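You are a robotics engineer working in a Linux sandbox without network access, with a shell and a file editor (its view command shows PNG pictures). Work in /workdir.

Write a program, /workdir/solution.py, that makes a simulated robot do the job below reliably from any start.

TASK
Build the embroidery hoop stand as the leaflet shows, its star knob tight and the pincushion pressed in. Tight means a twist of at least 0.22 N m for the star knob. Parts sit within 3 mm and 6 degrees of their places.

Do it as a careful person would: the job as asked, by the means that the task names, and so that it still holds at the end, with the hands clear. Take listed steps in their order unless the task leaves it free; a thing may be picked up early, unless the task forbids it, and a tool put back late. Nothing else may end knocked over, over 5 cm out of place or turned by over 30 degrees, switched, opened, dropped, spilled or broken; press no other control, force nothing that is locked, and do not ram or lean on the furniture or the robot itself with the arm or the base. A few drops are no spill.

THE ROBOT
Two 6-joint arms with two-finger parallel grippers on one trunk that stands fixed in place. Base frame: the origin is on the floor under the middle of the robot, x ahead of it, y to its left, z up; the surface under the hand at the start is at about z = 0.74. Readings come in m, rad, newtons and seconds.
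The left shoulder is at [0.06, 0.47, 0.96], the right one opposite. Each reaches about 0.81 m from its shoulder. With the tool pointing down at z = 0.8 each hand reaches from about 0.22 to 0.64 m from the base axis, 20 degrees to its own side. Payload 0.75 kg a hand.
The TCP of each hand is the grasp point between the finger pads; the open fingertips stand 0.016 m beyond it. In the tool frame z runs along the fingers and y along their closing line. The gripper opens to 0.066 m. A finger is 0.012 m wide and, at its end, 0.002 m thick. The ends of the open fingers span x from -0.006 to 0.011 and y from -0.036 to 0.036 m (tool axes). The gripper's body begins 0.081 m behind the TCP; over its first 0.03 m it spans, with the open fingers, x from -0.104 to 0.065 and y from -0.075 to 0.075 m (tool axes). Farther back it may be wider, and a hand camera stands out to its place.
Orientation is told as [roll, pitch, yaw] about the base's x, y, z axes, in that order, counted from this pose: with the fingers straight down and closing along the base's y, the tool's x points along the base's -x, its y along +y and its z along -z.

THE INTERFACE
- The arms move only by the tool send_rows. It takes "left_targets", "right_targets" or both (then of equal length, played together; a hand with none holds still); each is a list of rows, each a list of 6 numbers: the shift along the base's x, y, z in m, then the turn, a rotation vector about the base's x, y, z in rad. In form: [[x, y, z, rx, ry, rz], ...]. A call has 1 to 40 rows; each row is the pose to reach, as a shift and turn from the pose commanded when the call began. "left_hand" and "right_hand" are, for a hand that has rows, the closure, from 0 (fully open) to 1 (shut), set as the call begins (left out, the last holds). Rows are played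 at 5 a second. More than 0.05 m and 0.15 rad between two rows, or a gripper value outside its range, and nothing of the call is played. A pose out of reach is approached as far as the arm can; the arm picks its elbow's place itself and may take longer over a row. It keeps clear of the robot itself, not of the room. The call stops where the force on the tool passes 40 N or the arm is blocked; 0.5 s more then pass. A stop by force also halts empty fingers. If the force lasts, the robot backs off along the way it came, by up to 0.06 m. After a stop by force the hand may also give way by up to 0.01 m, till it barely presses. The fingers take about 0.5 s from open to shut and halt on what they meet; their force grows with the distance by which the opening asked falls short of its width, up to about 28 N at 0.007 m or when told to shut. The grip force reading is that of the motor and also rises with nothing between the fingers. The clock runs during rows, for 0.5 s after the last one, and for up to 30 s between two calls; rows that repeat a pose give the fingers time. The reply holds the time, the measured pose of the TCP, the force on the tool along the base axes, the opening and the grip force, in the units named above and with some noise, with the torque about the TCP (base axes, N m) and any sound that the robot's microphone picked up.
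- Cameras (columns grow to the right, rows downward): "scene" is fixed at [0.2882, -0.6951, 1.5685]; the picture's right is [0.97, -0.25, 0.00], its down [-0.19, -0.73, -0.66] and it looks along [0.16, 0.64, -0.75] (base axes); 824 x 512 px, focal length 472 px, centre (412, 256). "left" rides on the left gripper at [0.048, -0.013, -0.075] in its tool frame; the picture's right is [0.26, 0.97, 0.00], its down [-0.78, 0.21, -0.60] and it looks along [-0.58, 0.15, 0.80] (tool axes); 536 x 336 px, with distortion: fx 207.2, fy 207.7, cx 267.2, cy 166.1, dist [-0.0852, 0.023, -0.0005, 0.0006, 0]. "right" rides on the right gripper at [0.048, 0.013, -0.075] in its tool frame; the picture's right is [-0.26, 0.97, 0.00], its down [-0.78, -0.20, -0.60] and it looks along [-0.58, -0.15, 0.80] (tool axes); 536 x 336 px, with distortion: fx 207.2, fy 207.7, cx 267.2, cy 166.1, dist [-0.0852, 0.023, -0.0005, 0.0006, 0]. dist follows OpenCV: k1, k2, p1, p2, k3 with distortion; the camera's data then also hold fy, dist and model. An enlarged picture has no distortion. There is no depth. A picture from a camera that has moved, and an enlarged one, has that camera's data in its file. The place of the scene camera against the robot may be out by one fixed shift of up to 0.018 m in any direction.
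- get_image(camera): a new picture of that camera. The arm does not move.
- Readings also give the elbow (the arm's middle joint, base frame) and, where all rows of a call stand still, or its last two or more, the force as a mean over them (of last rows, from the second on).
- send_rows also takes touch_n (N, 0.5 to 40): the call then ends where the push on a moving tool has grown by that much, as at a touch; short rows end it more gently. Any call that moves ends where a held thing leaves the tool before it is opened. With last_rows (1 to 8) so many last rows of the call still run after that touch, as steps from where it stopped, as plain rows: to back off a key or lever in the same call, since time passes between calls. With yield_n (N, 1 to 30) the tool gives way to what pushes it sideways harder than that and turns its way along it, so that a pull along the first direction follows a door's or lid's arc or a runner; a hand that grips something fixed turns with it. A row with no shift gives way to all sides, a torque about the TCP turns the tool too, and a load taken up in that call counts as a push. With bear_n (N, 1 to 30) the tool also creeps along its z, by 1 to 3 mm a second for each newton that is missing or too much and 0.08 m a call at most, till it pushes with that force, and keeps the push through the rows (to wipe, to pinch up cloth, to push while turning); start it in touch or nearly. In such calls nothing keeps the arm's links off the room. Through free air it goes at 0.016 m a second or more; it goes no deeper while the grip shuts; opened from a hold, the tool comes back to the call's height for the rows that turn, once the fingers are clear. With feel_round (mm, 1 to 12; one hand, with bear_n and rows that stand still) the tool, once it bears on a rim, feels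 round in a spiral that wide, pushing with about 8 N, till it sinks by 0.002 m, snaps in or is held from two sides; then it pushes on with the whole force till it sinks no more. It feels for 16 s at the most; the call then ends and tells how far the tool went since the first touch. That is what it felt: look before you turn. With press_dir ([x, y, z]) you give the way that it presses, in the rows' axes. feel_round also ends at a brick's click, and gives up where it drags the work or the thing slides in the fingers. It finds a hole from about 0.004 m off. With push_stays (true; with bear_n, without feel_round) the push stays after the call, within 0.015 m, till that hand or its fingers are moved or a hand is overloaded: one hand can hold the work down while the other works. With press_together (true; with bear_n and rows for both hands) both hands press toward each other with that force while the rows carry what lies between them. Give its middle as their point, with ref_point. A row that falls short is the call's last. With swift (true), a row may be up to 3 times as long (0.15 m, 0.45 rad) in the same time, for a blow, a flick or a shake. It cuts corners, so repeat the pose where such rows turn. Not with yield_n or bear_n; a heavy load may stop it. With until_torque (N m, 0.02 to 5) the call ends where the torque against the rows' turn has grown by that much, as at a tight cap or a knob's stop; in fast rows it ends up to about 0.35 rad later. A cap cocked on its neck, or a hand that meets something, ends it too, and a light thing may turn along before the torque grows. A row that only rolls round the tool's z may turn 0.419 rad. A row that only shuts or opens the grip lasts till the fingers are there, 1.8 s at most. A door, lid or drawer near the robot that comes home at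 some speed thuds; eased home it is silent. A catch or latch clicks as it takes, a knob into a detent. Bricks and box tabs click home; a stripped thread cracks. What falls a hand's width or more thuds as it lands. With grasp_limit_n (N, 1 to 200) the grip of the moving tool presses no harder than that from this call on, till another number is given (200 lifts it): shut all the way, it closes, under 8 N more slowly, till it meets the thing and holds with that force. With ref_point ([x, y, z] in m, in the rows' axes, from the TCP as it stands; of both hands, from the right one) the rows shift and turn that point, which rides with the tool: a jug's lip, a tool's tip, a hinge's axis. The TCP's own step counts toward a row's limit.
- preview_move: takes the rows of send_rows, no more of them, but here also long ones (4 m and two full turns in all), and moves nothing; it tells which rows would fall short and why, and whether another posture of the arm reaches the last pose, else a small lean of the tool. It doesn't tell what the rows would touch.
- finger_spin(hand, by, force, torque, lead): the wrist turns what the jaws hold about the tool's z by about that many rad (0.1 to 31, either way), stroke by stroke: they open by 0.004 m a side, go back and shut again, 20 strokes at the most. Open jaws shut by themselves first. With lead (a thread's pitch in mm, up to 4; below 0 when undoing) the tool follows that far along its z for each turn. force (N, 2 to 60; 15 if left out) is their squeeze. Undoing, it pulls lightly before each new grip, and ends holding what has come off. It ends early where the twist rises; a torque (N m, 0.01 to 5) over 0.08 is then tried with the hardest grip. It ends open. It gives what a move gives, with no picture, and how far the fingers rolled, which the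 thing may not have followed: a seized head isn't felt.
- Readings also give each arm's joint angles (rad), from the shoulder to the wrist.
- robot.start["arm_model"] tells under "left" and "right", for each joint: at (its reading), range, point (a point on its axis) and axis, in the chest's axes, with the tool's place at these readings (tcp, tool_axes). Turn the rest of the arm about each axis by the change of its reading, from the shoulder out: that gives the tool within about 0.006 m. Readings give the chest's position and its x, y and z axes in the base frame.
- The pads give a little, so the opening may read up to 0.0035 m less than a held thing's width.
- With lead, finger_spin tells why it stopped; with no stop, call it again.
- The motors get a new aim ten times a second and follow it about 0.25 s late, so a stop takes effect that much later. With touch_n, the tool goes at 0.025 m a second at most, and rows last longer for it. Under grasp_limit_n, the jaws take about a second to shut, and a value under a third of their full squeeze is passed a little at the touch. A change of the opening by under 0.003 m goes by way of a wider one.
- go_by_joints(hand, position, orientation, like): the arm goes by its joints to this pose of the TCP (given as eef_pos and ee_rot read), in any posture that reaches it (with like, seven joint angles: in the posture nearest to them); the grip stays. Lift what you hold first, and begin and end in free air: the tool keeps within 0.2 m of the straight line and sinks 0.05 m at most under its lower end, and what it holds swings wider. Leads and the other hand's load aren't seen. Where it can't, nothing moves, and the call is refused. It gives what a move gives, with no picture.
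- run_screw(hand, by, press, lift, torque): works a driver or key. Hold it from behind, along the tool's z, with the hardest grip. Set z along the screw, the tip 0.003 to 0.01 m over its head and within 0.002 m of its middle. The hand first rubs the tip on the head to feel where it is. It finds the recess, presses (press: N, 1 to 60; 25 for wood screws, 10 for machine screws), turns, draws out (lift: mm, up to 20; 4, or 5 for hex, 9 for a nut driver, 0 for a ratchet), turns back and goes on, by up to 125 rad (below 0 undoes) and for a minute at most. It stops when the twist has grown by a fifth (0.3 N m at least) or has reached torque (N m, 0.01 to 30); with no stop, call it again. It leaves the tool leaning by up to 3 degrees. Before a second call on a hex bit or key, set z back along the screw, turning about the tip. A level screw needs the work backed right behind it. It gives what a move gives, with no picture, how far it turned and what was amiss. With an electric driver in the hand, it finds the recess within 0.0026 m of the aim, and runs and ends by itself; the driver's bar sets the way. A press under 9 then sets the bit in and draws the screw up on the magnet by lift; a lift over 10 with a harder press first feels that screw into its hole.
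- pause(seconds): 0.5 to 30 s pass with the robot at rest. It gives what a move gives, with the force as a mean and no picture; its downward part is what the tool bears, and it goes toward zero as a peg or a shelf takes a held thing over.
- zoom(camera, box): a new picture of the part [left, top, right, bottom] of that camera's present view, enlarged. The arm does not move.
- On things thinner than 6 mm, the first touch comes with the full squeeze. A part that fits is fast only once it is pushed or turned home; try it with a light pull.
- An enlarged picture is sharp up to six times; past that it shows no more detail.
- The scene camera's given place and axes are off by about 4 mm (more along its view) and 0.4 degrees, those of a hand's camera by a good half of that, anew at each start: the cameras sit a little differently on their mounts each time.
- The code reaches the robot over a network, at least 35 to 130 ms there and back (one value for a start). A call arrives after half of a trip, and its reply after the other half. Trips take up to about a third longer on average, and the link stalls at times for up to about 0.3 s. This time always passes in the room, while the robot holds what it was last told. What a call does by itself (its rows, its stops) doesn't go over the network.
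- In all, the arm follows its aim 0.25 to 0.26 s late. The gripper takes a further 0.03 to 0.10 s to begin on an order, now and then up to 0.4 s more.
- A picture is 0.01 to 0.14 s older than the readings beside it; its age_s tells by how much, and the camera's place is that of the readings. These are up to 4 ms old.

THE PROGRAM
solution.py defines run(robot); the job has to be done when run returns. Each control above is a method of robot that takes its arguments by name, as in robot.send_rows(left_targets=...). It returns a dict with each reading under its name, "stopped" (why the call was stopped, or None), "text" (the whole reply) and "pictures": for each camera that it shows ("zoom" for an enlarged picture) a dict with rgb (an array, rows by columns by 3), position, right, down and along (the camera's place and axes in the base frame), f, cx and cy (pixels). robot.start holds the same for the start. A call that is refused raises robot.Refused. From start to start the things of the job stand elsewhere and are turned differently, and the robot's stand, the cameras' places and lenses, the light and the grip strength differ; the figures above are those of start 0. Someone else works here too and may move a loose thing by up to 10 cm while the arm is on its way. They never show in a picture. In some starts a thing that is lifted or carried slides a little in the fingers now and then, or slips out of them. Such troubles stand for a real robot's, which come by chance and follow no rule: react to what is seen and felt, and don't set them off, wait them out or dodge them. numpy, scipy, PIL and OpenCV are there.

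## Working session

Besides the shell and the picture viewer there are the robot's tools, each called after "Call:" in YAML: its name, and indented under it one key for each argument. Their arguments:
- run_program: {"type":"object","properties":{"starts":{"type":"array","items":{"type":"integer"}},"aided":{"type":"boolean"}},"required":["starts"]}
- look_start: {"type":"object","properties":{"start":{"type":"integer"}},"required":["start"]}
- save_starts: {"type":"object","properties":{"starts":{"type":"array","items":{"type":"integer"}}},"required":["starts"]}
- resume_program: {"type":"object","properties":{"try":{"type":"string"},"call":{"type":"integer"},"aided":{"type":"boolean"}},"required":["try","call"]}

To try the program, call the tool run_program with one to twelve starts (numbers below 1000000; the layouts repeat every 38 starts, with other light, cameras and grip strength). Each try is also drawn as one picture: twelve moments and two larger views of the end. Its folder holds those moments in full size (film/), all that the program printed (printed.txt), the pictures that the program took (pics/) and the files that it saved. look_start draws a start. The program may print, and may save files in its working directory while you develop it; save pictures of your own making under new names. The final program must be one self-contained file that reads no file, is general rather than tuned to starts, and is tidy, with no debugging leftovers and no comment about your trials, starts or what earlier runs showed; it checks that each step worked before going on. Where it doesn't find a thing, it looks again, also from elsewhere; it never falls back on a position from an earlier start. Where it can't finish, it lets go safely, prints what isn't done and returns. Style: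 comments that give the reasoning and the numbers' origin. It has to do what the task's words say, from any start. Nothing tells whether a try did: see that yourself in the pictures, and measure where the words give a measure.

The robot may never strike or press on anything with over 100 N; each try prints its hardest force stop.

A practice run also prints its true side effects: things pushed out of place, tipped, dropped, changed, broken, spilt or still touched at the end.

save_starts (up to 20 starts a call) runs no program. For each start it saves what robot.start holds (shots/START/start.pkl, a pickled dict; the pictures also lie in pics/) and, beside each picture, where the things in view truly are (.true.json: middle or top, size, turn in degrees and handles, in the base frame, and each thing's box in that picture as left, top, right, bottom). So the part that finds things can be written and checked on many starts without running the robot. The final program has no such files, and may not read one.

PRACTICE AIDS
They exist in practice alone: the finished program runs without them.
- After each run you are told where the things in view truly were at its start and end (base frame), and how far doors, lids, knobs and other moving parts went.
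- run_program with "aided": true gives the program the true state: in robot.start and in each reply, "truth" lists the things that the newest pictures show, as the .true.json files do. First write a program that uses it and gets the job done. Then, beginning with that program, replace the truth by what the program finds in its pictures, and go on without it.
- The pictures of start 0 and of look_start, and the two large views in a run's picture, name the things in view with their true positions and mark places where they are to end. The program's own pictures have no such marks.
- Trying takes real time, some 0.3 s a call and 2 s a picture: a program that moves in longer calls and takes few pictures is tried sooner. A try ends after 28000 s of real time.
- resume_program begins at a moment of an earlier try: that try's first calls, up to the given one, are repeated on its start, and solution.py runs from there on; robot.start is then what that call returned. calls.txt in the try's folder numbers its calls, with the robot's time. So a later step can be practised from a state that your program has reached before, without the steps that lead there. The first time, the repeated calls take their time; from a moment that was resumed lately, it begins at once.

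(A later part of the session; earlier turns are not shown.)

```bash
cd /workdir; cat src/e_hand.py src/f_cell.py
```

```text
# ---------------------------------------------------------------- one arm

class Trouble(Exception):
    """A step did not go as meant; the text says how."""


OPEN = 0.066
DOWN = np.diag([-1.0, 1, -1])  # the tool's axes at a reading of no turn
SIGHT = unit(np.array([-0.3, 0, 1]))  # a hand camera's line of sight just clear of the fingertips, in tool axes
UPPER_ARM, FOREARM, WRIST = 0.30585, 0.3, 0.1997  # from arm_model
# Joints here are: waist, lean of the upper arm, bend of the elbow, and the wrist's
# roll, pitch and roll. The limits are arm_model's, less room for corrections; the
# pitch keeps clear of zero, where the two rolls would fall in line.
LOWEST = np.array([-2.0, -1.0, 0.39, -2.6, 0.25, -2.95])
HIGHEST = np.array([2.0, 1.38, 2.6, 2.6, 2.12, 2.95])
# A joint hangs this far beyond its aim under the arm's weight, and trails it by
# the band when moving, from friction (rad, from slow ramps each way).
SAG = np.array([0, 22, 13, 0, 1, 0]) * 1e-3
BAND = np.array([6.3, 14.5, 13, 3, 3, 5]) * 1e-3
# The least turn that gets a joint sliding properly, and the side from which one arrives that
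# need not turn at all: backed off like this, their shifts of the fingertips mostly cancel.
RUN_UP = np.array([6, 8, 8, 15, 15, 15]) * 1e-3
IDLE_WAY = np.array([1, 1, 1, -1, -1, 1])


def tool_pose(at, bearing, tilt=0.0):
    """The fingers down, then swung by tilt towards the bearing, with the camera on the near side."""
    return pose(turn(EZ * bearing) @ turn(-EY * tilt) @ DOWN, at)


class Hand(Body):
    """An arm with its gripper and camera. Its pose is the best guess of where the tool truly is."""

    def __init__(self, robot, side):
        super().__init__(side, PALM, margin=3 * MM)
        self.robot = robot
        start = robot.start
        self.shoulder = np.add(start["chest position"], start["arm_model"][side]["point"][1])
        self.fingers = [(k, Body("finger", shape, parent=self, margin=(0.7 + i) * MM))
                        for k, shapes in FINGER_PIECES.items() for i, shape in enumerate(shapes)]
        self.tips = [body for k, body in self.fingers if body.shape is FINGER_PIECES[k][0]]
        self.held = None
        self.errors, self.doubt = np.zeros(22), np.eye(22)  # see flaws()
        self.drift = np.eye(4)  # what the last look showed beyond those errors
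        self.trim, self.way, self.arrivals = np.zeros(6), np.zeros(6), 0  # see aim() and approach()
        self.command = None
        self.note(start)
        self.told_mount = inverse(self.T) @ camera_pose(start["pictures"][side])
        self.camera = Body(side, local=self.told_mount, parent=self)

    @property
    def pieces(self):
        return [self] + [body for _, body in self.fingers]

    # Kinematics.

    def joints(self, T):
        """The joint angles for one tool pose or a stack of them, elbow up."""
        wrist = T[..., :3, 3] - WRIST * T[..., :3, 2] - self.shoulder
        waist = np.arctan2(wrist[..., 1], wrist[..., 0])
        bend = np.arccos(np.clip((length(wrist) ** 2 - UPPER_ARM ** 2 - FOREARM ** 2)
                                 / (2 * UPPER_ARM * FOREARM), -1, 1))
        lean = np.arctan2(length(wrist[..., :2]), wrist[..., 2]) \
            - np.arctan2(FOREARM * np.sin(bend), UPPER_ARM + FOREARM * np.cos(bend))
        forearm = Rotation.from_euler("ZY", np.stack([waist, lean + bend], -1)).as_matrix()
        M = forearm.swapaxes(-1, -2) @ T[..., :3, :3]
        return np.stack([waist, lean, bend, np.arctan2(M[..., 1, 2], M[..., 0, 2]),
                         np.arccos(np.clip(M[..., 2, 2], -1, 1)), np.arctan2(M[..., 2, 1], -M[..., 2, 0])], -1)

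    def links(self, q):
        """The places of shoulder, elbow and wrist."""
        elbow = self.shoulder + UPPER_ARM * (np.sin(q[1]) * heading(q[0]) + np.cos(q[1]) * EZ)
        return self.shoulder, elbow, elbow + FOREARM * (np.sin(q[1] + q[2]) * heading(q[0]) + np.cos(q[1] + q[2]) * EZ)

    def tool(self, q):
        R = turn(EZ * q[0]) @ turn(EY * (q[1] + q[2])) @ turn(EZ * q[3]) @ turn(EY * q[4]) @ turn(EZ * q[5])
        return pose(R, self.links(q)[2] + WRIST * R[:, 2])

    def jacobian(self, q):
        T = self.tool(q)
        return np.array([twist_between(T, self.tool(q + 1e-5 * step)) for step in np.eye(6)]).T * 1e5

    def strain(self, T):
        """A cost that grows towards the joints' limits and is infinite beyond them."""
        q = self.joints_for(T)
        room = np.minimum(q - LOWEST, HIGHEST - q)
        cost = np.maximum(1 - room / [0.3, 0.1, 0.45, 0.6, 0.3, 0.2], 0) ** 2 @ [1, 1, 2, 1, 1, 2]
        return np.where(room.min(-1) > 0, cost, np.inf)

    def raised(self, T, by):
        """Tool poses lifted by so much, and drawn in as far as the reach demands."""
        T = T.copy()
        T[..., 2, 3] += by
        for _ in range(6):
            q = self.joints_for(T)
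            excess = (UPPER_ARM + FOREARM) * (np.cos(q[..., 2] / 2) - np.cos(LOWEST[2] / 2))
            if excess.max() < 0.5 * MM:
                break
            T[..., :3, 3] -= heading(q[..., 0]) * np.maximum(excess, 0)[..., None]
        return T

    def viewing(self, target, bearing, tilt, distance):
        """The tool pose whose camera has the target in plain sight at this distance."""
        R = tool_pose(0, bearing, tilt)[:3, :3]
        return pose(R, target - R @ (self.camera.local[:3, 3] + distance * SIGHT))

    # From the readings to the true pose.

    def flaws(self, q, errors):
        """The stand's pose, the joints' misreadings at q, and the tool's seat on the wrist.

        The 22 errors count in their typical sizes. A joint misreads by its zero
        and by its give under the weight that it bears.
        """
        _, lean, bend, roll, pitch, _ = np.moveaxis(q, -1, 0)
        out, up = np.sin(lean + bend), np.cos(lean + bend)
        give = errors[17:] * DEG
        misreading = errors[:6] * 2 * DEG + np.stack([
            0 * out, give[0] * np.sin(lean) + give[1] * out, give[2] * out,
            give[3] * out * np.sin(roll) * np.sin(pitch),
            give[4] * (up * np.sin(pitch) + out * np.cos(roll) * np.cos(pitch)), 0 * out], -1)
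        stand = nudged(pose(at=self.shoulder), np.r_[errors[6:11], 0] * spread(14, 0.5, 0, 8)) @ pose(at=-self.shoulder)
        return stand, misreading, nudged(np.eye(4), errors[11:17] * spread(4, 1))

    def truly(self, q, errors):
        stand, misreading, seat = self.flaws(q, errors)
        return stand @ self.tool(q + misreading) @ seat

    def joints_for(self, T):
        """The joints' readings at which the tool truly is at T (or at each of a stack)."""
        stand, _, seat = self.flaws(self.q, self.errors)
        q = self.joints(inverse(stand) @ T @ inverse(seat @ self.drift))
        return q - self.flaws(q - self.flaws(q, self.errors)[1], self.errors)[1]

    def effects(self, q):
        T = self.truly(q, self.errors)
        return np.array([twist_between(T, self.truly(q, self.errors + step)) for step in np.eye(22) / 100]).T * 100

    def learn(self, q, seen, covariance):
        """One Kalman step on the errors; what they leave unexplained is about 0.7 mm and 0.2 degrees."""
        A = self.effects(q)
        gain = self.doubt @ A.T @ np.linalg.inv(A @ self.doubt @ A.T + covariance + np.diag(spread(0.7, 0.2) ** 2))
        self.errors = self.errors + gain @ twist_between(self.truly(q, self.errors), seen)
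        self.doubt = self.doubt - gain @ A @ self.doubt

    def uncertainty(self, q):
        A = self.effects(q)
        return np.sqrt(np.diag(A @ self.doubt @ A.T) + spread(1.2, 0.35) ** 2)

    def place_at(self, read):
        self.q = self.joints(read)
        self.local = self.truly(self.q, self.errors) @ self.drift

    def believe(self):
        """Keep the pose that a fit has just given this hand."""
        self.drift = inverse(self.truly(self.q, self.errors)) @ self.local

    def note(self, reply):
        self.reply = reply
        self.width = float(np.clip(reply[self.name + "_gripper_width"], 0, OPEN))
        for k, finger in self.fingers:
            finger.local = pose(at=EY * k * self.width / 2)
        axes = Rotation.from_euler("xyz", reply[self.name + "_ee_rot"]).as_matrix() @ DOWN
        self.place_at(pose(axes, reply[self.name + "_eef_pos"]))

    # Moving.

    def anchor(self):
        """Rows count from the commanded pose, which is not told: command a known one, right here."""
        self.way = np.zeros(6)
        self.command = self.aim(self.q)
        try:
            self.note(self.robot.go_by_joints(
                hand=self.name, position=self.command[:3, 3].tolist(), like=self.reply[self.name + "_joint angles"],
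                orientation=Rotation.from_matrix(self.command[:3, :3] @ DOWN).as_euler("xyz").tolist()))
        except self.robot.Refused:
            pass  # the guess is a few millimetres out, which the trim takes up

    def aim(self, q):
        """The command that brings the joints to q, allowing for sag and for friction against their way."""
        return self.tool(q - SAG + self.trim + BAND * self.way)

    def send(self, commands, **options):
        if self.command is None:
            self.anchor()
        rows, last = [], self.command
        for T in commands:
            twist = twist_between(last, T)
            n = int(max(length(twist[:3]) / 0.048, length(twist[3:]) / 0.145)) + 1
            rows += [nudged(last, twist * (i + 1) / n) for i in range(n)]
            last = T
        for i in range(0, len(rows), 40):
            batch = rows[i:i + 40]
            targets = {self.name + "_targets": [twist_between(self.command, T).tolist() for T in batch]}
            self.note(self.robot.send_rows(**targets, **options))
            self.command = batch[-1]
            if self.reply["stopped"]:
                self.command = None
                raise Trouble(f"the {self.name} arm stopped: {self.reply['stopped']}")

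    def follow(self, path, **options):
        """Take the tool through a stack of poses; the last is held for a row, to settle."""
        commands, last = [], self.q
        for q in self.joints_for(np.array(path)):
            self.way = np.clip(self.way + (q - last) / 1e-3, -1, 1)
            commands.append(self.aim(q))
            last = q
        if last[2] < 0.1 or abs(last[5]) > 3.08:
            raise Trouble(f"the {self.name} arm does not reach there")
        self.send(commands + commands[-1:], **options)

    def line(self, T, step=15 * MM, **options):
        """Move straight to T, by step a row at most."""
        twist = twist_between(self.T, T)
        n = int(max(length(twist[:3]), 0.15 * length(twist[3:])) / step) + 1
        self.follow([nudged(self.T, twist * (i + 1) / n) for i in range(n)], **options)

    def rise(self, by, step=10 * MM, **options):
        self.line(self.raised(self.T, by), step, **options)

    def approach(self, T, out=EZ, run_up=12 * MM, free=True, **options):
        """Come down on T from run_up along out, as exactly as the joints allow.

        Small corrections only make them stick and jump. But when each is backed
        off and then arrives from the same side, the tool lands within 0.6 mm of
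        where it did before; so what it missed by in free air can be trimmed away.
        """
        run_up = max(run_up, (self.T - T)[:3, 3] @ out)
        heights = np.linspace(run_up, 0, int(run_up / (4.1 * MM)) + 2)
        path = self.joints_for(np.array([shifted(T, out * height) for height in heights]))
        travel = path[-1] - path[0]
        way = np.where(np.abs(travel) > 1.5e-3, np.sign(travel), IDLE_WAY)
        self.way = -way
        commands = [self.aim(path[0] - way * np.maximum(RUN_UP - np.abs(travel), 0))] * 2
        self.way = way
        self.send(commands + [self.aim(q) for q in (*path[1:], path[-1])], **options)
        if free:
            #D dump('approach', self.name, self.arrivals, path[-1], way, self.q - (path[-1] + self.trim + BAND * way))
            self.trim = self.trim + np.clip(path[-1] - self.q, -0.02, 0.02) / (1.15 + min(self.arrivals, 2))
            self.arrivals += 1

    def set_jaws(self, width):
        if self.command is None:
            self.anchor()
        self.send([self.command] * 2, **self.jaws(width))

    def jaws(self, width):
        """The option that opens the jaws so far as a move begins."""
        return {self.name + "_hand": float(np.clip(1 - width / OPEN, 0, 1))}


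# ---------------------------------------------------------------- two arms among things

@functools.lru_cache(None)
def gripper_skin(width):
    """Points all over the gripper (opening in mm), each with the clearance that it needs."""
    inside = grid(*[np.arange(a + 3 * MM, b, 14 * MM) for a, b in zip(PALM.low, PALM.high)])
    depth = -PALM.distance(inside)
    points = np.vstack([shape.points + EY * k * width / 2 * MM for k in (1, -1) for shape in FINGER_PIECES[k]]
                       + [PALM.points, inside[(depth > 0) & (depth < 14 * MM)]])
    size = np.select([points[:, 2:] > 0, points[:, 2:] > -40 * MM], [3 * MM, 7 * MM], 14 * MM)
    points = points[np.unique(np.c_[(points / size).round(), size], axis=0, return_index=True)[1]]
    z, x0, x1, _, y = FINGER[0]
    points = np.vstack([points, grid([x0, x1], [-width / 2 - y, width / 2 + y], [z]) * MM])
    return np.c_[points, np.interp(points[:, 2] / MM, [-80, -15, 14], [8, 2, 0.5]) * MM]


# Balls of about 45 mm radius that cover the gripper, for keeping the arms apart.
GRIPPER_BALLS = np.array([(0, 25, -15), (0, -25, -15), (10, 50, -85), (10, -50, -85), (35, 0, -85),
                          (-70, 0, -110), (0, 0, -140)]) * MM


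class Cell:
    """The two hands, the fixed camera and the things whose places are known."""

    def __init__(self, robot):
        self.robot = robot
        self.hands = [Hand(robot, "left"), Hand(robot, "right")]
        self.scene = Body("scene", local=camera_pose(robot.start["pictures"]["scene"]))
        self.things, self.no_go = [], []

    def other(self, hand):
        return self.hands[hand is self.hands[0]]

    @property
    def blockers(self):
        return self.things + self.hands[0].pieces + self.hands[1].pieces

    def snap(self, camera, points=None):
        """An enlarged picture that frames the points, or the camera's whole view."""
        lens = self.robot.start["pictures"][camera.name]
        size = np.array(lens["rgb"].shape[1::-1])
        middle, half = size / 2, size / 2
        if points is not None:
            Q = carry(inverse(camera.T), points)
            xy = Q[:, :2] / np.maximum(Q[:, 2:], 5 * MM)
            r2 = np.minimum((xy ** 2).sum(1, keepdims=True), 3)
            k1, k2 = lens.get("dist", (0, 0))[:2]
            uv = np.clip(lens["f"] * xy * (1 + k1 * r2 + k2 * r2 ** 2) + [lens["cx"], lens["cy"]], 0, size)
            half = size / 2 * np.clip(1.15 * (np.ptp(uv, axis=0) / size).max(), 1 / 6, 1)
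            middle = np.clip((uv.min(0) + uv.max(0)) / 2, half, size - half)
        box = [int(round(v)) for v in (*(middle - half), *(middle + half))]
        picture = self.robot.zoom(camera=camera.name, box=box)["pictures"]["zoom"]
        if camera.parent:
            camera.parent.place_at(camera_pose(picture) @ inverse(camera.parent.told_mount))
        return View(picture, camera)

    def keep(self, view):
        """Make the view independent of where the arms go next."""
        for hand in self.hands:
            for piece in hand.pieces[view.camera is hand.camera:]:
                view.cover(piece.points)
            shoulder, elbow, wrist = hand.links(hand.q)
            limbs = [(shoulder - 0.2 * EZ, shoulder, 0.09), (shoulder, elbow, 0.055), (elbow, wrist, 0.045)]
            for a, b, radius in limbs if view.camera is not hand.camera else ():
                ball = radius * unit(grid(*[(-1, 0, 1)] * 3))
                view.cover(np.vstack([a + ball, b + ball]))
        if view.camera.parent:
            view.camera = Body(view.camera.name, local=view.camera.local, parent=Body("hand", local=view.camera.parent.T))
        return view

    def all(self, name):
        return [body for body in self.things if body.name == name]

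    def standing(self, *but):
        """The things that no hand holds."""
        return [body for body in self.things if not set(body.chain()) & {*but, *self.hands}]

    def skin(self, hand):
        skin = gripper_skin(round(hand.width / MM))
        if hand.held is None:
            return skin
        load = carry(hand.held.local, hand.held.shape.points[::2])
        return np.vstack([skin, np.c_[load, np.zeros(len(load))]])

    def clearance(self, tools, skin, bodies):
        """For each of a stack of tool poses, the room to spare round the skin (20 mm at most)."""
        P = (skin[:, :3] @ tools[:, :3, :3].swapaxes(1, 2) + tools[:, None, :3, 3]).reshape(-1, 3)
        x, y, z = P.T.copy()
        room, least, most = z - TABLE_Z, P.min(0), P.max(0)
        for body in bodies + self.no_go:
            points = body.points
            low, high = points.min(0) - 25 * MM, points.max(0) + 25 * MM
            if (low < most).all() and (high > least).all():
                near = np.flatnonzero((z < high[2]) & (x > low[0]) & (x < high[0]) & (y > low[1]) & (y < high[1]))
                room[near] = np.minimum(room[near], body.distance(P[near]))
        return np.minimum((room.reshape(len(tools), -1) - skin[:, 3]).min(1), 20 * MM)

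    def balls(self, hand, T):
        shoulder, elbow, wrist = hand.links(hand.joints(T))
        balls = [np.linspace(shoulder, elbow, 7), np.linspace(elbow, wrist, 7), carry(T, GRIPPER_BALLS)]
        if hand.held:
            shape = hand.held.shape
            core = shape.centre + (shape.points[::12] - shape.centre) * max(1 - 35 * MM / shape.radius, 0)
            balls.append(carry(T @ hand.held.local, core))
        return np.vstack(balls)

    def arms_apart(self, hand, T, other_T=None):
        other = self.other(hand)
        theirs = self.balls(other, other.T if other_T is None else other_T)
        return length(self.balls(hand, T)[:, None] - theirs).min() - 90 * MM

    def route(self, hand, T):
        """Poses that lead up, across above the tallest thing, and down to T."""
        skin = self.skin(hand)[:, :3]
        ceiling = max([TABLE_Z + 0.1] + [body.points[:, 2].max() for body in self.standing()]) + 22 * MM

        def climb(tool):
            lack = max(ceiling - (skin @ tool[2, :3]).min() - tool[2, 3], 0)
            return [hand.raised(tool, lift) for lift in np.linspace(0, lack, int(np.ceil(lack / 0.03)) + 1)]

        up, down = climb(hand.T), climb(T)[::-1]
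        a, b = hand.joints_for(up[-1]), hand.joints_for(down[0])
        # Rows may shift 0.05 m and turn 0.15 rad; the joints' shares can add up.
        swivel = 10 * length(twist_between(hand.tool(a), hand.tool(a + (b - a) / 10))[3:])
        n = int(max(np.abs(b - a)[:3].max() / 0.09, swivel / 0.13)) + 1
        return up[1:] + [climb(hand.truly(q, hand.errors))[-1] for q in np.linspace(a, b, n + 1)[1:-1]] + down

    def travel(self, hand, T, **options):
        route = self.route(hand, T)
        if min(self.arms_apart(hand, tool) for tool in route) < min(20 * MM, self.arms_apart(hand, hand.T) - 5 * MM):
            self.retire(self.other(hand))
        self.fly(hand, route, **options)

    def fly(self, hand, route, **options):
        hand.drift, hand.arrivals = np.eye(4), 0
        hand.follow(route, **options)

    def retire(self, hand):
        """Draw the hand back towards its own shoulder, out of the other's way."""
        waist = np.clip(hand.q[0], -0.7, 0.7)
        T = tool_pose(hand.shoulder + 0.24 * heading(waist) + 0.03 * EZ, waist - np.clip(hand.q[5], -1, 1), 0.2)
        self.fly(hand, self.route(hand, T))

    def unblock_scene(self, hand, points):
        """Fold the arm up where it hides the fewest of the points from the fixed camera."""
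        eye, out = self.scene.T[:3, 3], np.sign(hand.shoulder[1])
        sights = unit(points - eye)

        def cost(T):
            aside = length(np.cross((self.balls(hand, T) - eye)[:, None], sights)).min(0)
            return (aside < 55 * MM).mean() + 0.01 * abs(hand.joints(T)[0])

        self.travel(hand, min((hand.tool(np.array([out * waist, lean, 1.55 - lean, 0, 1.4, 0]))
                               for waist in (0, 0.6, 1.2, 1.8) for lean in (-0.5, -0.2, 0.05)), key=cost))
```

```bash
cd /workdir; cat src/g_evidence.py src/h_find.py
```

```text
# ---------------------------------------------------------------- searching the table

# Mean and spread of each paint in View's channels, with a green board as white and the
# brighter parts of the picture as brightness 0.
PAINTS = {
    "wood": ((-0.1, 0.25, 0.20), (0.35, 0.04, 0.05)), "green": ((0.05, 0, 0), (0.3, 0.04, 0.04)),
    "dark": ((-0.7, 0.26, 0.05), (0.35, 0.09, 0.07)), "black": ((-0.7, 0.03, -0.07), (0.35, 0.06, 0.05)),
    "red": ((-0.45, 1.1, -0.09), (0.5, 0.2, 0.07)), "rose": ((-0.4, 0.85, -0.23), (0.5, 0.2, 0.08)),
    "brass": ((-0.1, 0.28, 0.5), (0.6, 0.09, 0.12)),
}
TABLE_HUE = np.array([0.31, 0.2])
# How far from upright a thing can come to rest (degrees); the others look alike upside down.
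STEEPEST = {"board": 0, "base": 0, "inner hoop": 25, "outer hoop": 25, "knob": 180, "pincushion": 180}


def paint_maps(views):
    """For each view, how like each paint its pixels are, at half size.

    Exposure differs from picture to picture and the colour cast from camera to
    camera; both are read off the work area, which is mostly bare table.
    """
    colours = []
    for view in views:
        uv = view.project(AREA)[0]
        uv = uv[view.holds(uv)].astype(int)
        colours.append(np.vstack([view.image[uv[:, 1], uv[:, 0]], view.image[50::100, 50::200].reshape(-1, 3)]))
    for view, own in zip(views, colours):
        hues = np.vstack([c for v, c in zip(views, colours) if v.camera.name == view.camera.name])[:, 1:]
        cast = np.median(hues[np.argsort(length(hues - TABLE_HUE - 0.03))[:len(hues) // 3]], 0) - TABLE_HUE
        image = cv2.pyrDown(view.image) - np.r_[np.percentile(own[:, 0], 70), cast].astype(np.float32)
        yield [np.exp(-0.5 * (((image - mean) / width) ** 2).sum(2)) for mean, width in np.float32(list(PAINTS.values()))]


class Evidence:
    """What the views show between two corners of the table, gathered in cells above it.

    A cell holds the edge that the views see through it, as a quadratic form of
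    its direction, and the paints. Only where a thing really is do the views
    agree, and any pose of a shape can be rated by looking up a few cells.
    """

    def __init__(self, views, low, high, cell=3 * MM):
        self.low, self.cell = np.r_[low, TABLE_Z], cell
        axes = [np.arange(a, b, cell) for a, b in zip(self.low, np.r_[high, TABLE_Z + 0.062])]
        self.size = np.array([len(axis) for axis in axes])
        self.columns = grid(axes[0], axes[1], [TABLE_Z])
        self.floor = np.full(len(self.columns), TABLE_Z)
        sums = np.zeros((len(self.columns), self.size[2], 7 + len(PAINTS)), np.float32)
        i, j = np.triu_indices(3)
        for view, paints in zip(views, paint_maps(views)):
            uv, depth = view.project(self.columns + 20 * MM * EZ)
            seen = np.flatnonzero((np.abs(uv / view.size - 0.5) < 0.55).all(1) & (view.f / depth > 330))
            for live in np.array_split(seen, len(seen) // 20000 + 1) if len(seen) else ():
                level = int(np.clip(np.log2(0.6 * cell * view.f / np.median(depth[live])) + 0.5, 0, 5))
                at = view.project(self.columns[live, None] + (axes[2] - TABLE_Z)[:, None] * EZ)[0]
                R, slant = view.camera.T[:3, :3], (uv[live] - view.c) / view.f
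                a, b = ((R[:, k] - slant[:, k:k + 1] * R[:, 2]).astype(np.float32) for k in (0, 1))
                norm = np.where(i == j, -2, -4).astype(np.float32) / (a * a + b * b).sum(1, keepdims=True)
                forms = np.stack([a[:, i] * a[:, j] - b[:, i] * b[:, j], a[:, i] * b[:, j] + b[:, i] * a[:, j]], 1)
                layers = [sample(view.field(level), at / 2 ** level) @ (forms * norm[:, None])]
                layers += [sample(paint, at / 2) for paint in paints] + [np.ones(at.shape[:2], np.float32)]
                sums[live] += np.dstack(layers) * view.holds(at)[..., None]
        sums += np.r_[0.1 * (i == j), [0.05] * len(PAINTS), 0.5].astype(np.float32)  # an unseen cell may hold anything
        sums = (sums[..., :-1] / sums[..., -1:]).reshape(-1, 6 + len(PAINTS))
        self.edges, self.paints = sums[:, :6].copy(), sums[:, 6:].copy()

    def index(self, P):
        cells = np.clip((P - self.low) / self.cell + 0.5, 0, self.size - 1).astype(np.int32)
        return (cells[..., 0] * self.size[1] + cells[..., 1]) * self.size[2] + cells[..., 2]

    def explain(self, body):
        """Take out what a known thing accounts for; a slab becomes a floor for others."""
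        around = grid(*[(-self.cell, 0, self.cell)] * 3)
        edges = carry(body.T, np.vstack([body.shape.sharp[:, :3], body.shape.points]))
        self.edges[self.index(edges[:, None] + around)] = 0
        paint = self.paints[:, list(PAINTS).index(body.shape.sketch[1])]
        if body.name in SLABS:
            within = -body.distance(self.columns + 8 * MM * EZ)
            self.floor[within > 3 * MM] = TABLE_Z + SLABS[body.name] * MM
            paint[np.repeat(within > -5 * MM, self.size[2])] *= 0.3 if body.name == "base" else 0
        else:
            paint[self.index(body.points[:, None] + around)] = 0

    def painted(self, shape, R, at):
        """How much of the shape's paint there is within it, and how much round it, at each pose."""
        _, paint, spots = shape.sketch
        likeness = self.paints[self.index(spots @ R.swapaxes(-1, -2) + at[..., None, :]), list(PAINTS).index(paint)]
        return likeness[..., :32].mean(-1), likeness[..., 32:].mean(-1)

    def edged(self, P, along):
        i, j = np.triu_indices(3)
        along = along.astype(np.float32)
        return np.einsum("npk,npk->np", self.edges[self.index(P)], along[..., i] * along[..., j]).clip(-0.05, 0.5).mean(1)

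    def spin(self, body):
        """Turn a nearly round thing about its axis until its lugs, lobes or clamp are where they are seen."""
        lines = body.shape.sharp
        poses = np.array([body.T @ upright(0, angle) for angle in np.arange(0, 360, 2) * DEG])
        turned = poses[:, :3, :3].swapaxes(1, 2)
        P = lines[:, :3] @ turned + poses[:, None, :3, 3]
        merit = self.edged(P, lines[:, 3:6] @ turned)
        if body.name == "outer hoop":
            clamp = length(lines[:, :2]) > 86 * MM
            merit += 0.3 * self.paints[self.index(P[:, clamp]), list(PAINTS).index("brass")].mean(1)
        body.local = poses[merit.argmax()]

    def rate(self, shape, R, xy, lines):
        """The merits and heights of the shape, turned by each R and let down at each xy."""
        turned = R.swapaxes(1, 2)
        P = lines[:, :3] @ turned + np.c_[xy, np.zeros(len(xy))][:, None]
        height = (self.floor[self.index(P) // self.size[2]] - P[..., 2]).max(1) + shape.low[2]
        P[..., 2] += height[:, None]
        within, around = self.painted(shape, R, np.c_[xy, height])
        return self.edged(P, lines[:, 3:6] @ turned) * (0.03 + np.maximum(within - 0.6 * around, 0)), height

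    def guesses(self, name, count):
        """The likeliest poses of the named thing, best first and unlike each other."""
        shape, steepest = SHAPES[name], STEEPEST.get(name, 90) * DEG
        lines, rng = shape.sketch[0], np.random.default_rng(0)
        tilts = np.minimum(np.r_[np.zeros(1500), rng.uniform(0, steepest, 3000), [np.pi / 2] * 500], steepest)
        spins = rng.uniform(0, 2 * np.pi, (2, len(tilts)))
        turns = Rotation.from_euler("ZXZ", np.c_[spins[0], tilts, spins[1]]).as_matrix()
        turns = turns[(np.ptp(turns[:, 2] @ lines[:, :3].T, axis=1) < 0.055) | (tilts == 0)]  # else it would fall
        # Each try puts some edge point of the shape over a cell that holds an edge and some of its paint.
        paint = self.paints[:, list(PAINTS).index(shape.sketch[1])]
        lure = (length(self.edges) * (paint + 0.02) ** 2).reshape(len(self.columns), -1).max(1).astype(float) + 1e-9
        R = turns[rng.integers(len(turns), size=40000)]
        xy = self.columns[rng.choice(len(lure), len(R), p=lure / lure.sum()), :2] \
            - np.einsum("nij,nj->ni", R[:, :2], lines[rng.integers(len(lines), size=len(R)), :3])
        merit = np.concatenate([self.rate(shape, R[k:k + 2000], xy[k:k + 2000], lines)[0] for k in range(0, len(R), 2000)])
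        # The best then climb by random steps, in the end rated by all their edges.
        for keep, step in ((1500, 6), (500, 5), (200, 4), (200, 2.5), (60, 2), (60, 1)):
            best = np.argsort(-merit)[:keep]
            R, xy = R[best], xy[best]
            lines = lines if keep > 100 else np.vstack([lines, shape.sharp[::2, :6]])
            merit = self.rate(shape, R, xy, lines)[0]
            for k in range(16):
                swivel = rng.normal(size=(keep, 3)) * [steepest > 0, steepest > 0, 1] * 0.6 * step * MM / shape.radius
                new_R = Rotation.from_rotvec(swivel).as_matrix() @ R
                new_xy = xy + rng.normal(size=(keep, 2)) * 0.6 * step * MM + ((R - new_R) @ shape.centre)[:, :2]
                if k % 4 == 0:
                    spin = np.pi if k == 0 else rng.uniform(0, 2 * np.pi, (keep, 1))
                    new_R, new_xy = R @ Rotation.from_rotvec(spin * EZ).as_matrix(), xy
                new = self.rate(shape, new_R, new_xy, lines)[0]
                better = new > merit
                R[better], xy[better], merit[better] = new_R[better], new_xy[better], new[better]
            merit = merit * self._novelty(xy + (R @ shape.centre)[:, :2], merit)
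        found = []
        for k, height in zip(np.argsort(-merit), self.rate(shape, R, xy, lines)[1][np.argsort(-merit)]):
            body = Body(name, shape, pose(R[k], np.r_[xy[k], height]))
            #D body.merit = merit[k]
            if len(found) < count and all(other.distance(body.points).max() > 1.5 * self.cell for other in found):
                found.append(body)
        return found

    @staticmethod
    def _novelty(places, merit):
        """Marks down tries that have many better ones at the same place, so that other places stay in the race."""
        ahead = ((length(places[:, None] - places) < 15 * MM) & (merit > merit[:, None])).sum(1)
        return 1 / (1 + 3 * ahead / len(merit))


# ---------------------------------------------------------------- finding things

AREA = grid(np.linspace(0.22, 0.76, 12), np.linspace(-0.6, 0.6, 25), [TABLE_Z + 0.02])  # what the hands can reach
# The kit, the easiest to find first.
KIT = ["board", "board", "base", "outer hoop", "inner hoop", "pincushion", "spool", "dark arm", "knob", "column",
       "leg", "leg", "leg", "leg", "pale arm", "washer"]
# Views of the work area for each hand: x, y towards its own side, bearing towards the
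# middle, tilt, distance. They work every joint, so that the arm's errors can be told apart.
SURVEY = [(0.50, 0.25, 0, -5, 0.36), (0.48, 0.22, -110, -20, 0.29), (0.55, 0.30, -40, 15, 0.32),
          (0.38, 0.36, 0, -10, 0.30), (0.36, 0.10, 20, -10, 0.30), (0.52, 0.04, 40, 20, 0.33),
          (0.58, 0.18, 80, 10, 0.31), (0.50, 0.32, 120, -15, 0.29)]
# A guess's merit: chance agreement stays under the first, a thing in plain view gets over the second.
DOUBTFUL, SURE = 0.42, 0.64


class Finder(Cell):

    def tiles(self):
        """The work area in enlarged pictures from the fixed camera, at about 1.6 pixels a millimetre."""
        lens = self.robot.start["pictures"]["scene"]
        whole = View(lens, self.scene)
        uv, depth = whole.project(AREA)
        uv = uv[whole.holds(uv)]
        span = whole.size / np.clip(1600 * np.median(depth) / lens["f"], 1, 6)
        low, high = np.maximum(uv.min(0) - 8, 0), np.minimum(uv.max(0) + 8, whole.size) - span
        counts = np.ceil(np.maximum(high - low, 0) / (0.95 * span)).astype(int) + 1
        views = []
        for corner in grid(*map(np.linspace, low, high, counts)).clip(0, whole.size - span):
            if ((uv > corner) & (uv < corner + span)).all(1).any():
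                box = [int(v) for v in (*corner, *(corner + span))]
                views.append(View(self.robot.zoom(camera="scene", box=box)["pictures"]["zoom"], self.scene))
        return views

    def sighting(self, hand, T):
        self.travel(hand, T, **hand.jaws(OPEN))
        return self.snap(hand.camera), hand.q

    def survey(self, hand):
        side = np.sign(hand.shoulder[1])
        return [self.sighting(hand, hand.viewing(np.array([x, side * y, TABLE_Z]), -side * bearing * DEG, tilt * DEG, far))
                for x, y, bearing, tilt, far in SURVEY]

    def seat_camera(self, hand, views):
        """Find how the hand's camera sits on its mount, from the fingertips in its pictures."""
        search(views[:3], hand.tips, hand.camera, spread(2.5, 0.2), hand.pieces, (2, 1, 0.5))
        fit = Fit(views, hand.tips, {hand.camera: spread(2.5, 0.1)}, hand.pieces, (1.5, 0.8, 0.5), {hand.camera: hand.told_mount})
        #D log('mount', twist_between(hand.told_mount, hand.camera.local) / spread(1, 1), np.array(fit.support(*hand.tips)))

    def orient(self, hand, sightings):
        """Find where each picture was taken from by the known things in it, and learn the arm's errors from that."""
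        now, marks, views = hand.q, self.standing(), []
        for view, q in sightings:
            hand.place_at(hand.tool(q))
            self.keep(view)
        hand.place_at(hand.tool(now))
        # A clear match is taken first; what it teaches narrows the search in the other pictures.
        for least in (0.65, 0.45):
            for view, q in sightings:
                if view not in views:
                    stance, doubt = view.camera.parent, hand.uncertainty(q)
                    stance.local = hand.truly(q, hand.errors)
                    search([view], marks, stance, doubt, marks, (12, 6, 6, 3, 3, 1.5))
                    fit = Fit([view], marks, {stance: 3 * doubt}, marks)
                    share, found = fit.support(*marks)
                    #D log('   orient', hand.name, '%.2f %d' % (share, found), twist_between(hand.truly(q, hand.errors), stance.T) / spread(1, 1), doubt / spread(1, 1))
                    if share > least and found > 25:
                        hand.learn(q, stance.T, fit.covariance(stance))
                        views.append(view)
        return views

    def freedom(self, body, shift=3):
        """The spread of a loose thing's pose: one that lies flat can only slide."""
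        yaw = shift * MM / body.shape.radius / DEG
        return lying(shift, yaw) if tilt_of(body.T) < 0.5 * DEG else spread(shift, yaw)

    def settle(self, body):
        """Lay a thing that is within 2.5 mm of lying flat exactly on what is under it."""
        x, y, z = body.T[:3, 3]
        heights = (0, *SLABS.values(), SLABS["board"] - TENONS.get(body.name, 0))
        floor = min((TABLE_Z + height * MM for height in heights), key=lambda floor: abs(floor - z))
        if body.name in SLABS or max(abs(z - floor), tilt_of(body.T) * body.shape.radius) < 2.5 * MM:
            body.local = upright((x, y, TABLE_Z if body.name in SLABS else floor), yaw_of(body.T))

    def examine(self, body, views, evidence, sigma=None):
        """Fit a guess to the eight best views. Gives its merit, from its edges and its paint."""
        worth = [view.holds(view.project(body.points)[0]).mean() * view.f / length(view.eye - body.centre)
                 for view in views]
        views = [views[i] for i in np.argsort(worth)[-8:] if worth[i] > 0]
        doubt = spread(2.5, 2.5 * MM / body.shape.radius / DEG) if sigma is None else sigma
        search(views, [body], body, self.freedom(body) if sigma is None else sigma, self.things, (4, 2.5, 1.5, 0.8))
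        if body.name in ("inner hoop", "outer hoop", "knob"):
            Fit(views, [body], {body: doubt}, self.things, (2.5, 1.5))
            evidence.spin(body)
        share, found = Fit(views, [body], {body: doubt}, self.things, (2.5, 1.5, 1, 0.6)).support(body)
        paint = evidence.painted(body.shape, body.T[:3, :3], body.T[:3, 3])[0]
        #D log('      guess', body.name, '%.3f %.2f %d paint %.2f' % (getattr(body, 'merit', 0), share, found, paint), body.centre / MM, 'tilt %.0f' % (tilt_of(body.T) / DEG))
        return share * found / (found + 10) * min(paint / 0.2, 1) + 0.2 * paint

    def recognise(self, name, views, evidence, sigma=None):
        """The named thing at the best of the evidence's guesses, if the pictures bear it out."""
        guesses = evidence.guesses(name, 6 if name in (*SLABS, "knob") else 3)
        if name not in SLABS:  # the cells tell a small thing's place better than its lean
            at = guesses[0].centre * [1, 1, 0]
            at[2] = evidence.floor[evidence.index(at) // evidence.size[2]]
            guesses.append(Body(name, SHAPES[name], pose(swing(guesses[0].T[:3, 2], EZ) @ guesses[0].T[:3, :3], at)))
        homes = [board.T @ pose(at=np.array([k * x, k * y, SLABS["board"] - TENONS[name]]) * MM)
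                 for board in self.all("board") for k in (1, -1) for x, y in HOMES.get(name, ())]
        guesses += [Body(name, SHAPES[name], T) for T in homes
                    if evidence.painted(SHAPES[name], T[:3, :3], T[:3, 3])[0] > 0.15
                    and all(length(T[:3, 3] - body.T[:3, 3]) > 10 * MM for body in self.things)]
        for body in guesses:
            body.merit = self.examine(body, views, evidence, sigma)
        best = max(guesses, key=lambda body: body.merit)
        return best if best.merit > DOUBTFUL else None

    def adjust(self, views, reaches=(2.5, 1.2, 0.6)):
        """Fit all loose things and all cameras to each other."""
        things = self.standing()
        free = {view.camera.parent or view.camera: spread(3, 0.4) for view in views}
        free |= {body: self.freedom(body) for body in things if body.parent is None}
        return Fit(views, things, free, things, reaches)

    def find_slabs(self, tiles):
        """The boards and the base, whose known sizes also tell the fixed camera's true height."""
        evidence = Evidence(tiles, AREA.min(0)[:2], AREA.max(0)[:2], cell=5 * MM)
        for name in KIT[:3]:
            body = self.recognise(name, tiles, evidence, spread(10, 0.5, 2))
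            if body:
                self.things.append(body)
                sight = body.centre - self.scene.T[:3, 3]
                evidence.explain(Body(name, body.shape, shifted(body.T, sight * (TABLE_Z - body.T[2, 3]) / sight[2])))
        self.scene.local = shifted(self.scene.T, EZ * np.median([TABLE_Z - body.T[2, 3] for body in self.things]))
        for body in self.things:
            self.settle(body)
        self.adjust(tiles, (6, 3, 1.5, 0.8))

    def find_parts(self, views):
        evidence = Evidence(views, AREA.min(0)[:2], AREA.max(0)[:2])
        missing = list(KIT)
        for body in self.things:
            evidence.explain(body)
            missing.remove(body.name)
        for name in missing:
            body = self.recognise(name, views, evidence)
            if body:
                self.settle(body)
                self.things.append(body)
                evidence.explain(body)
```

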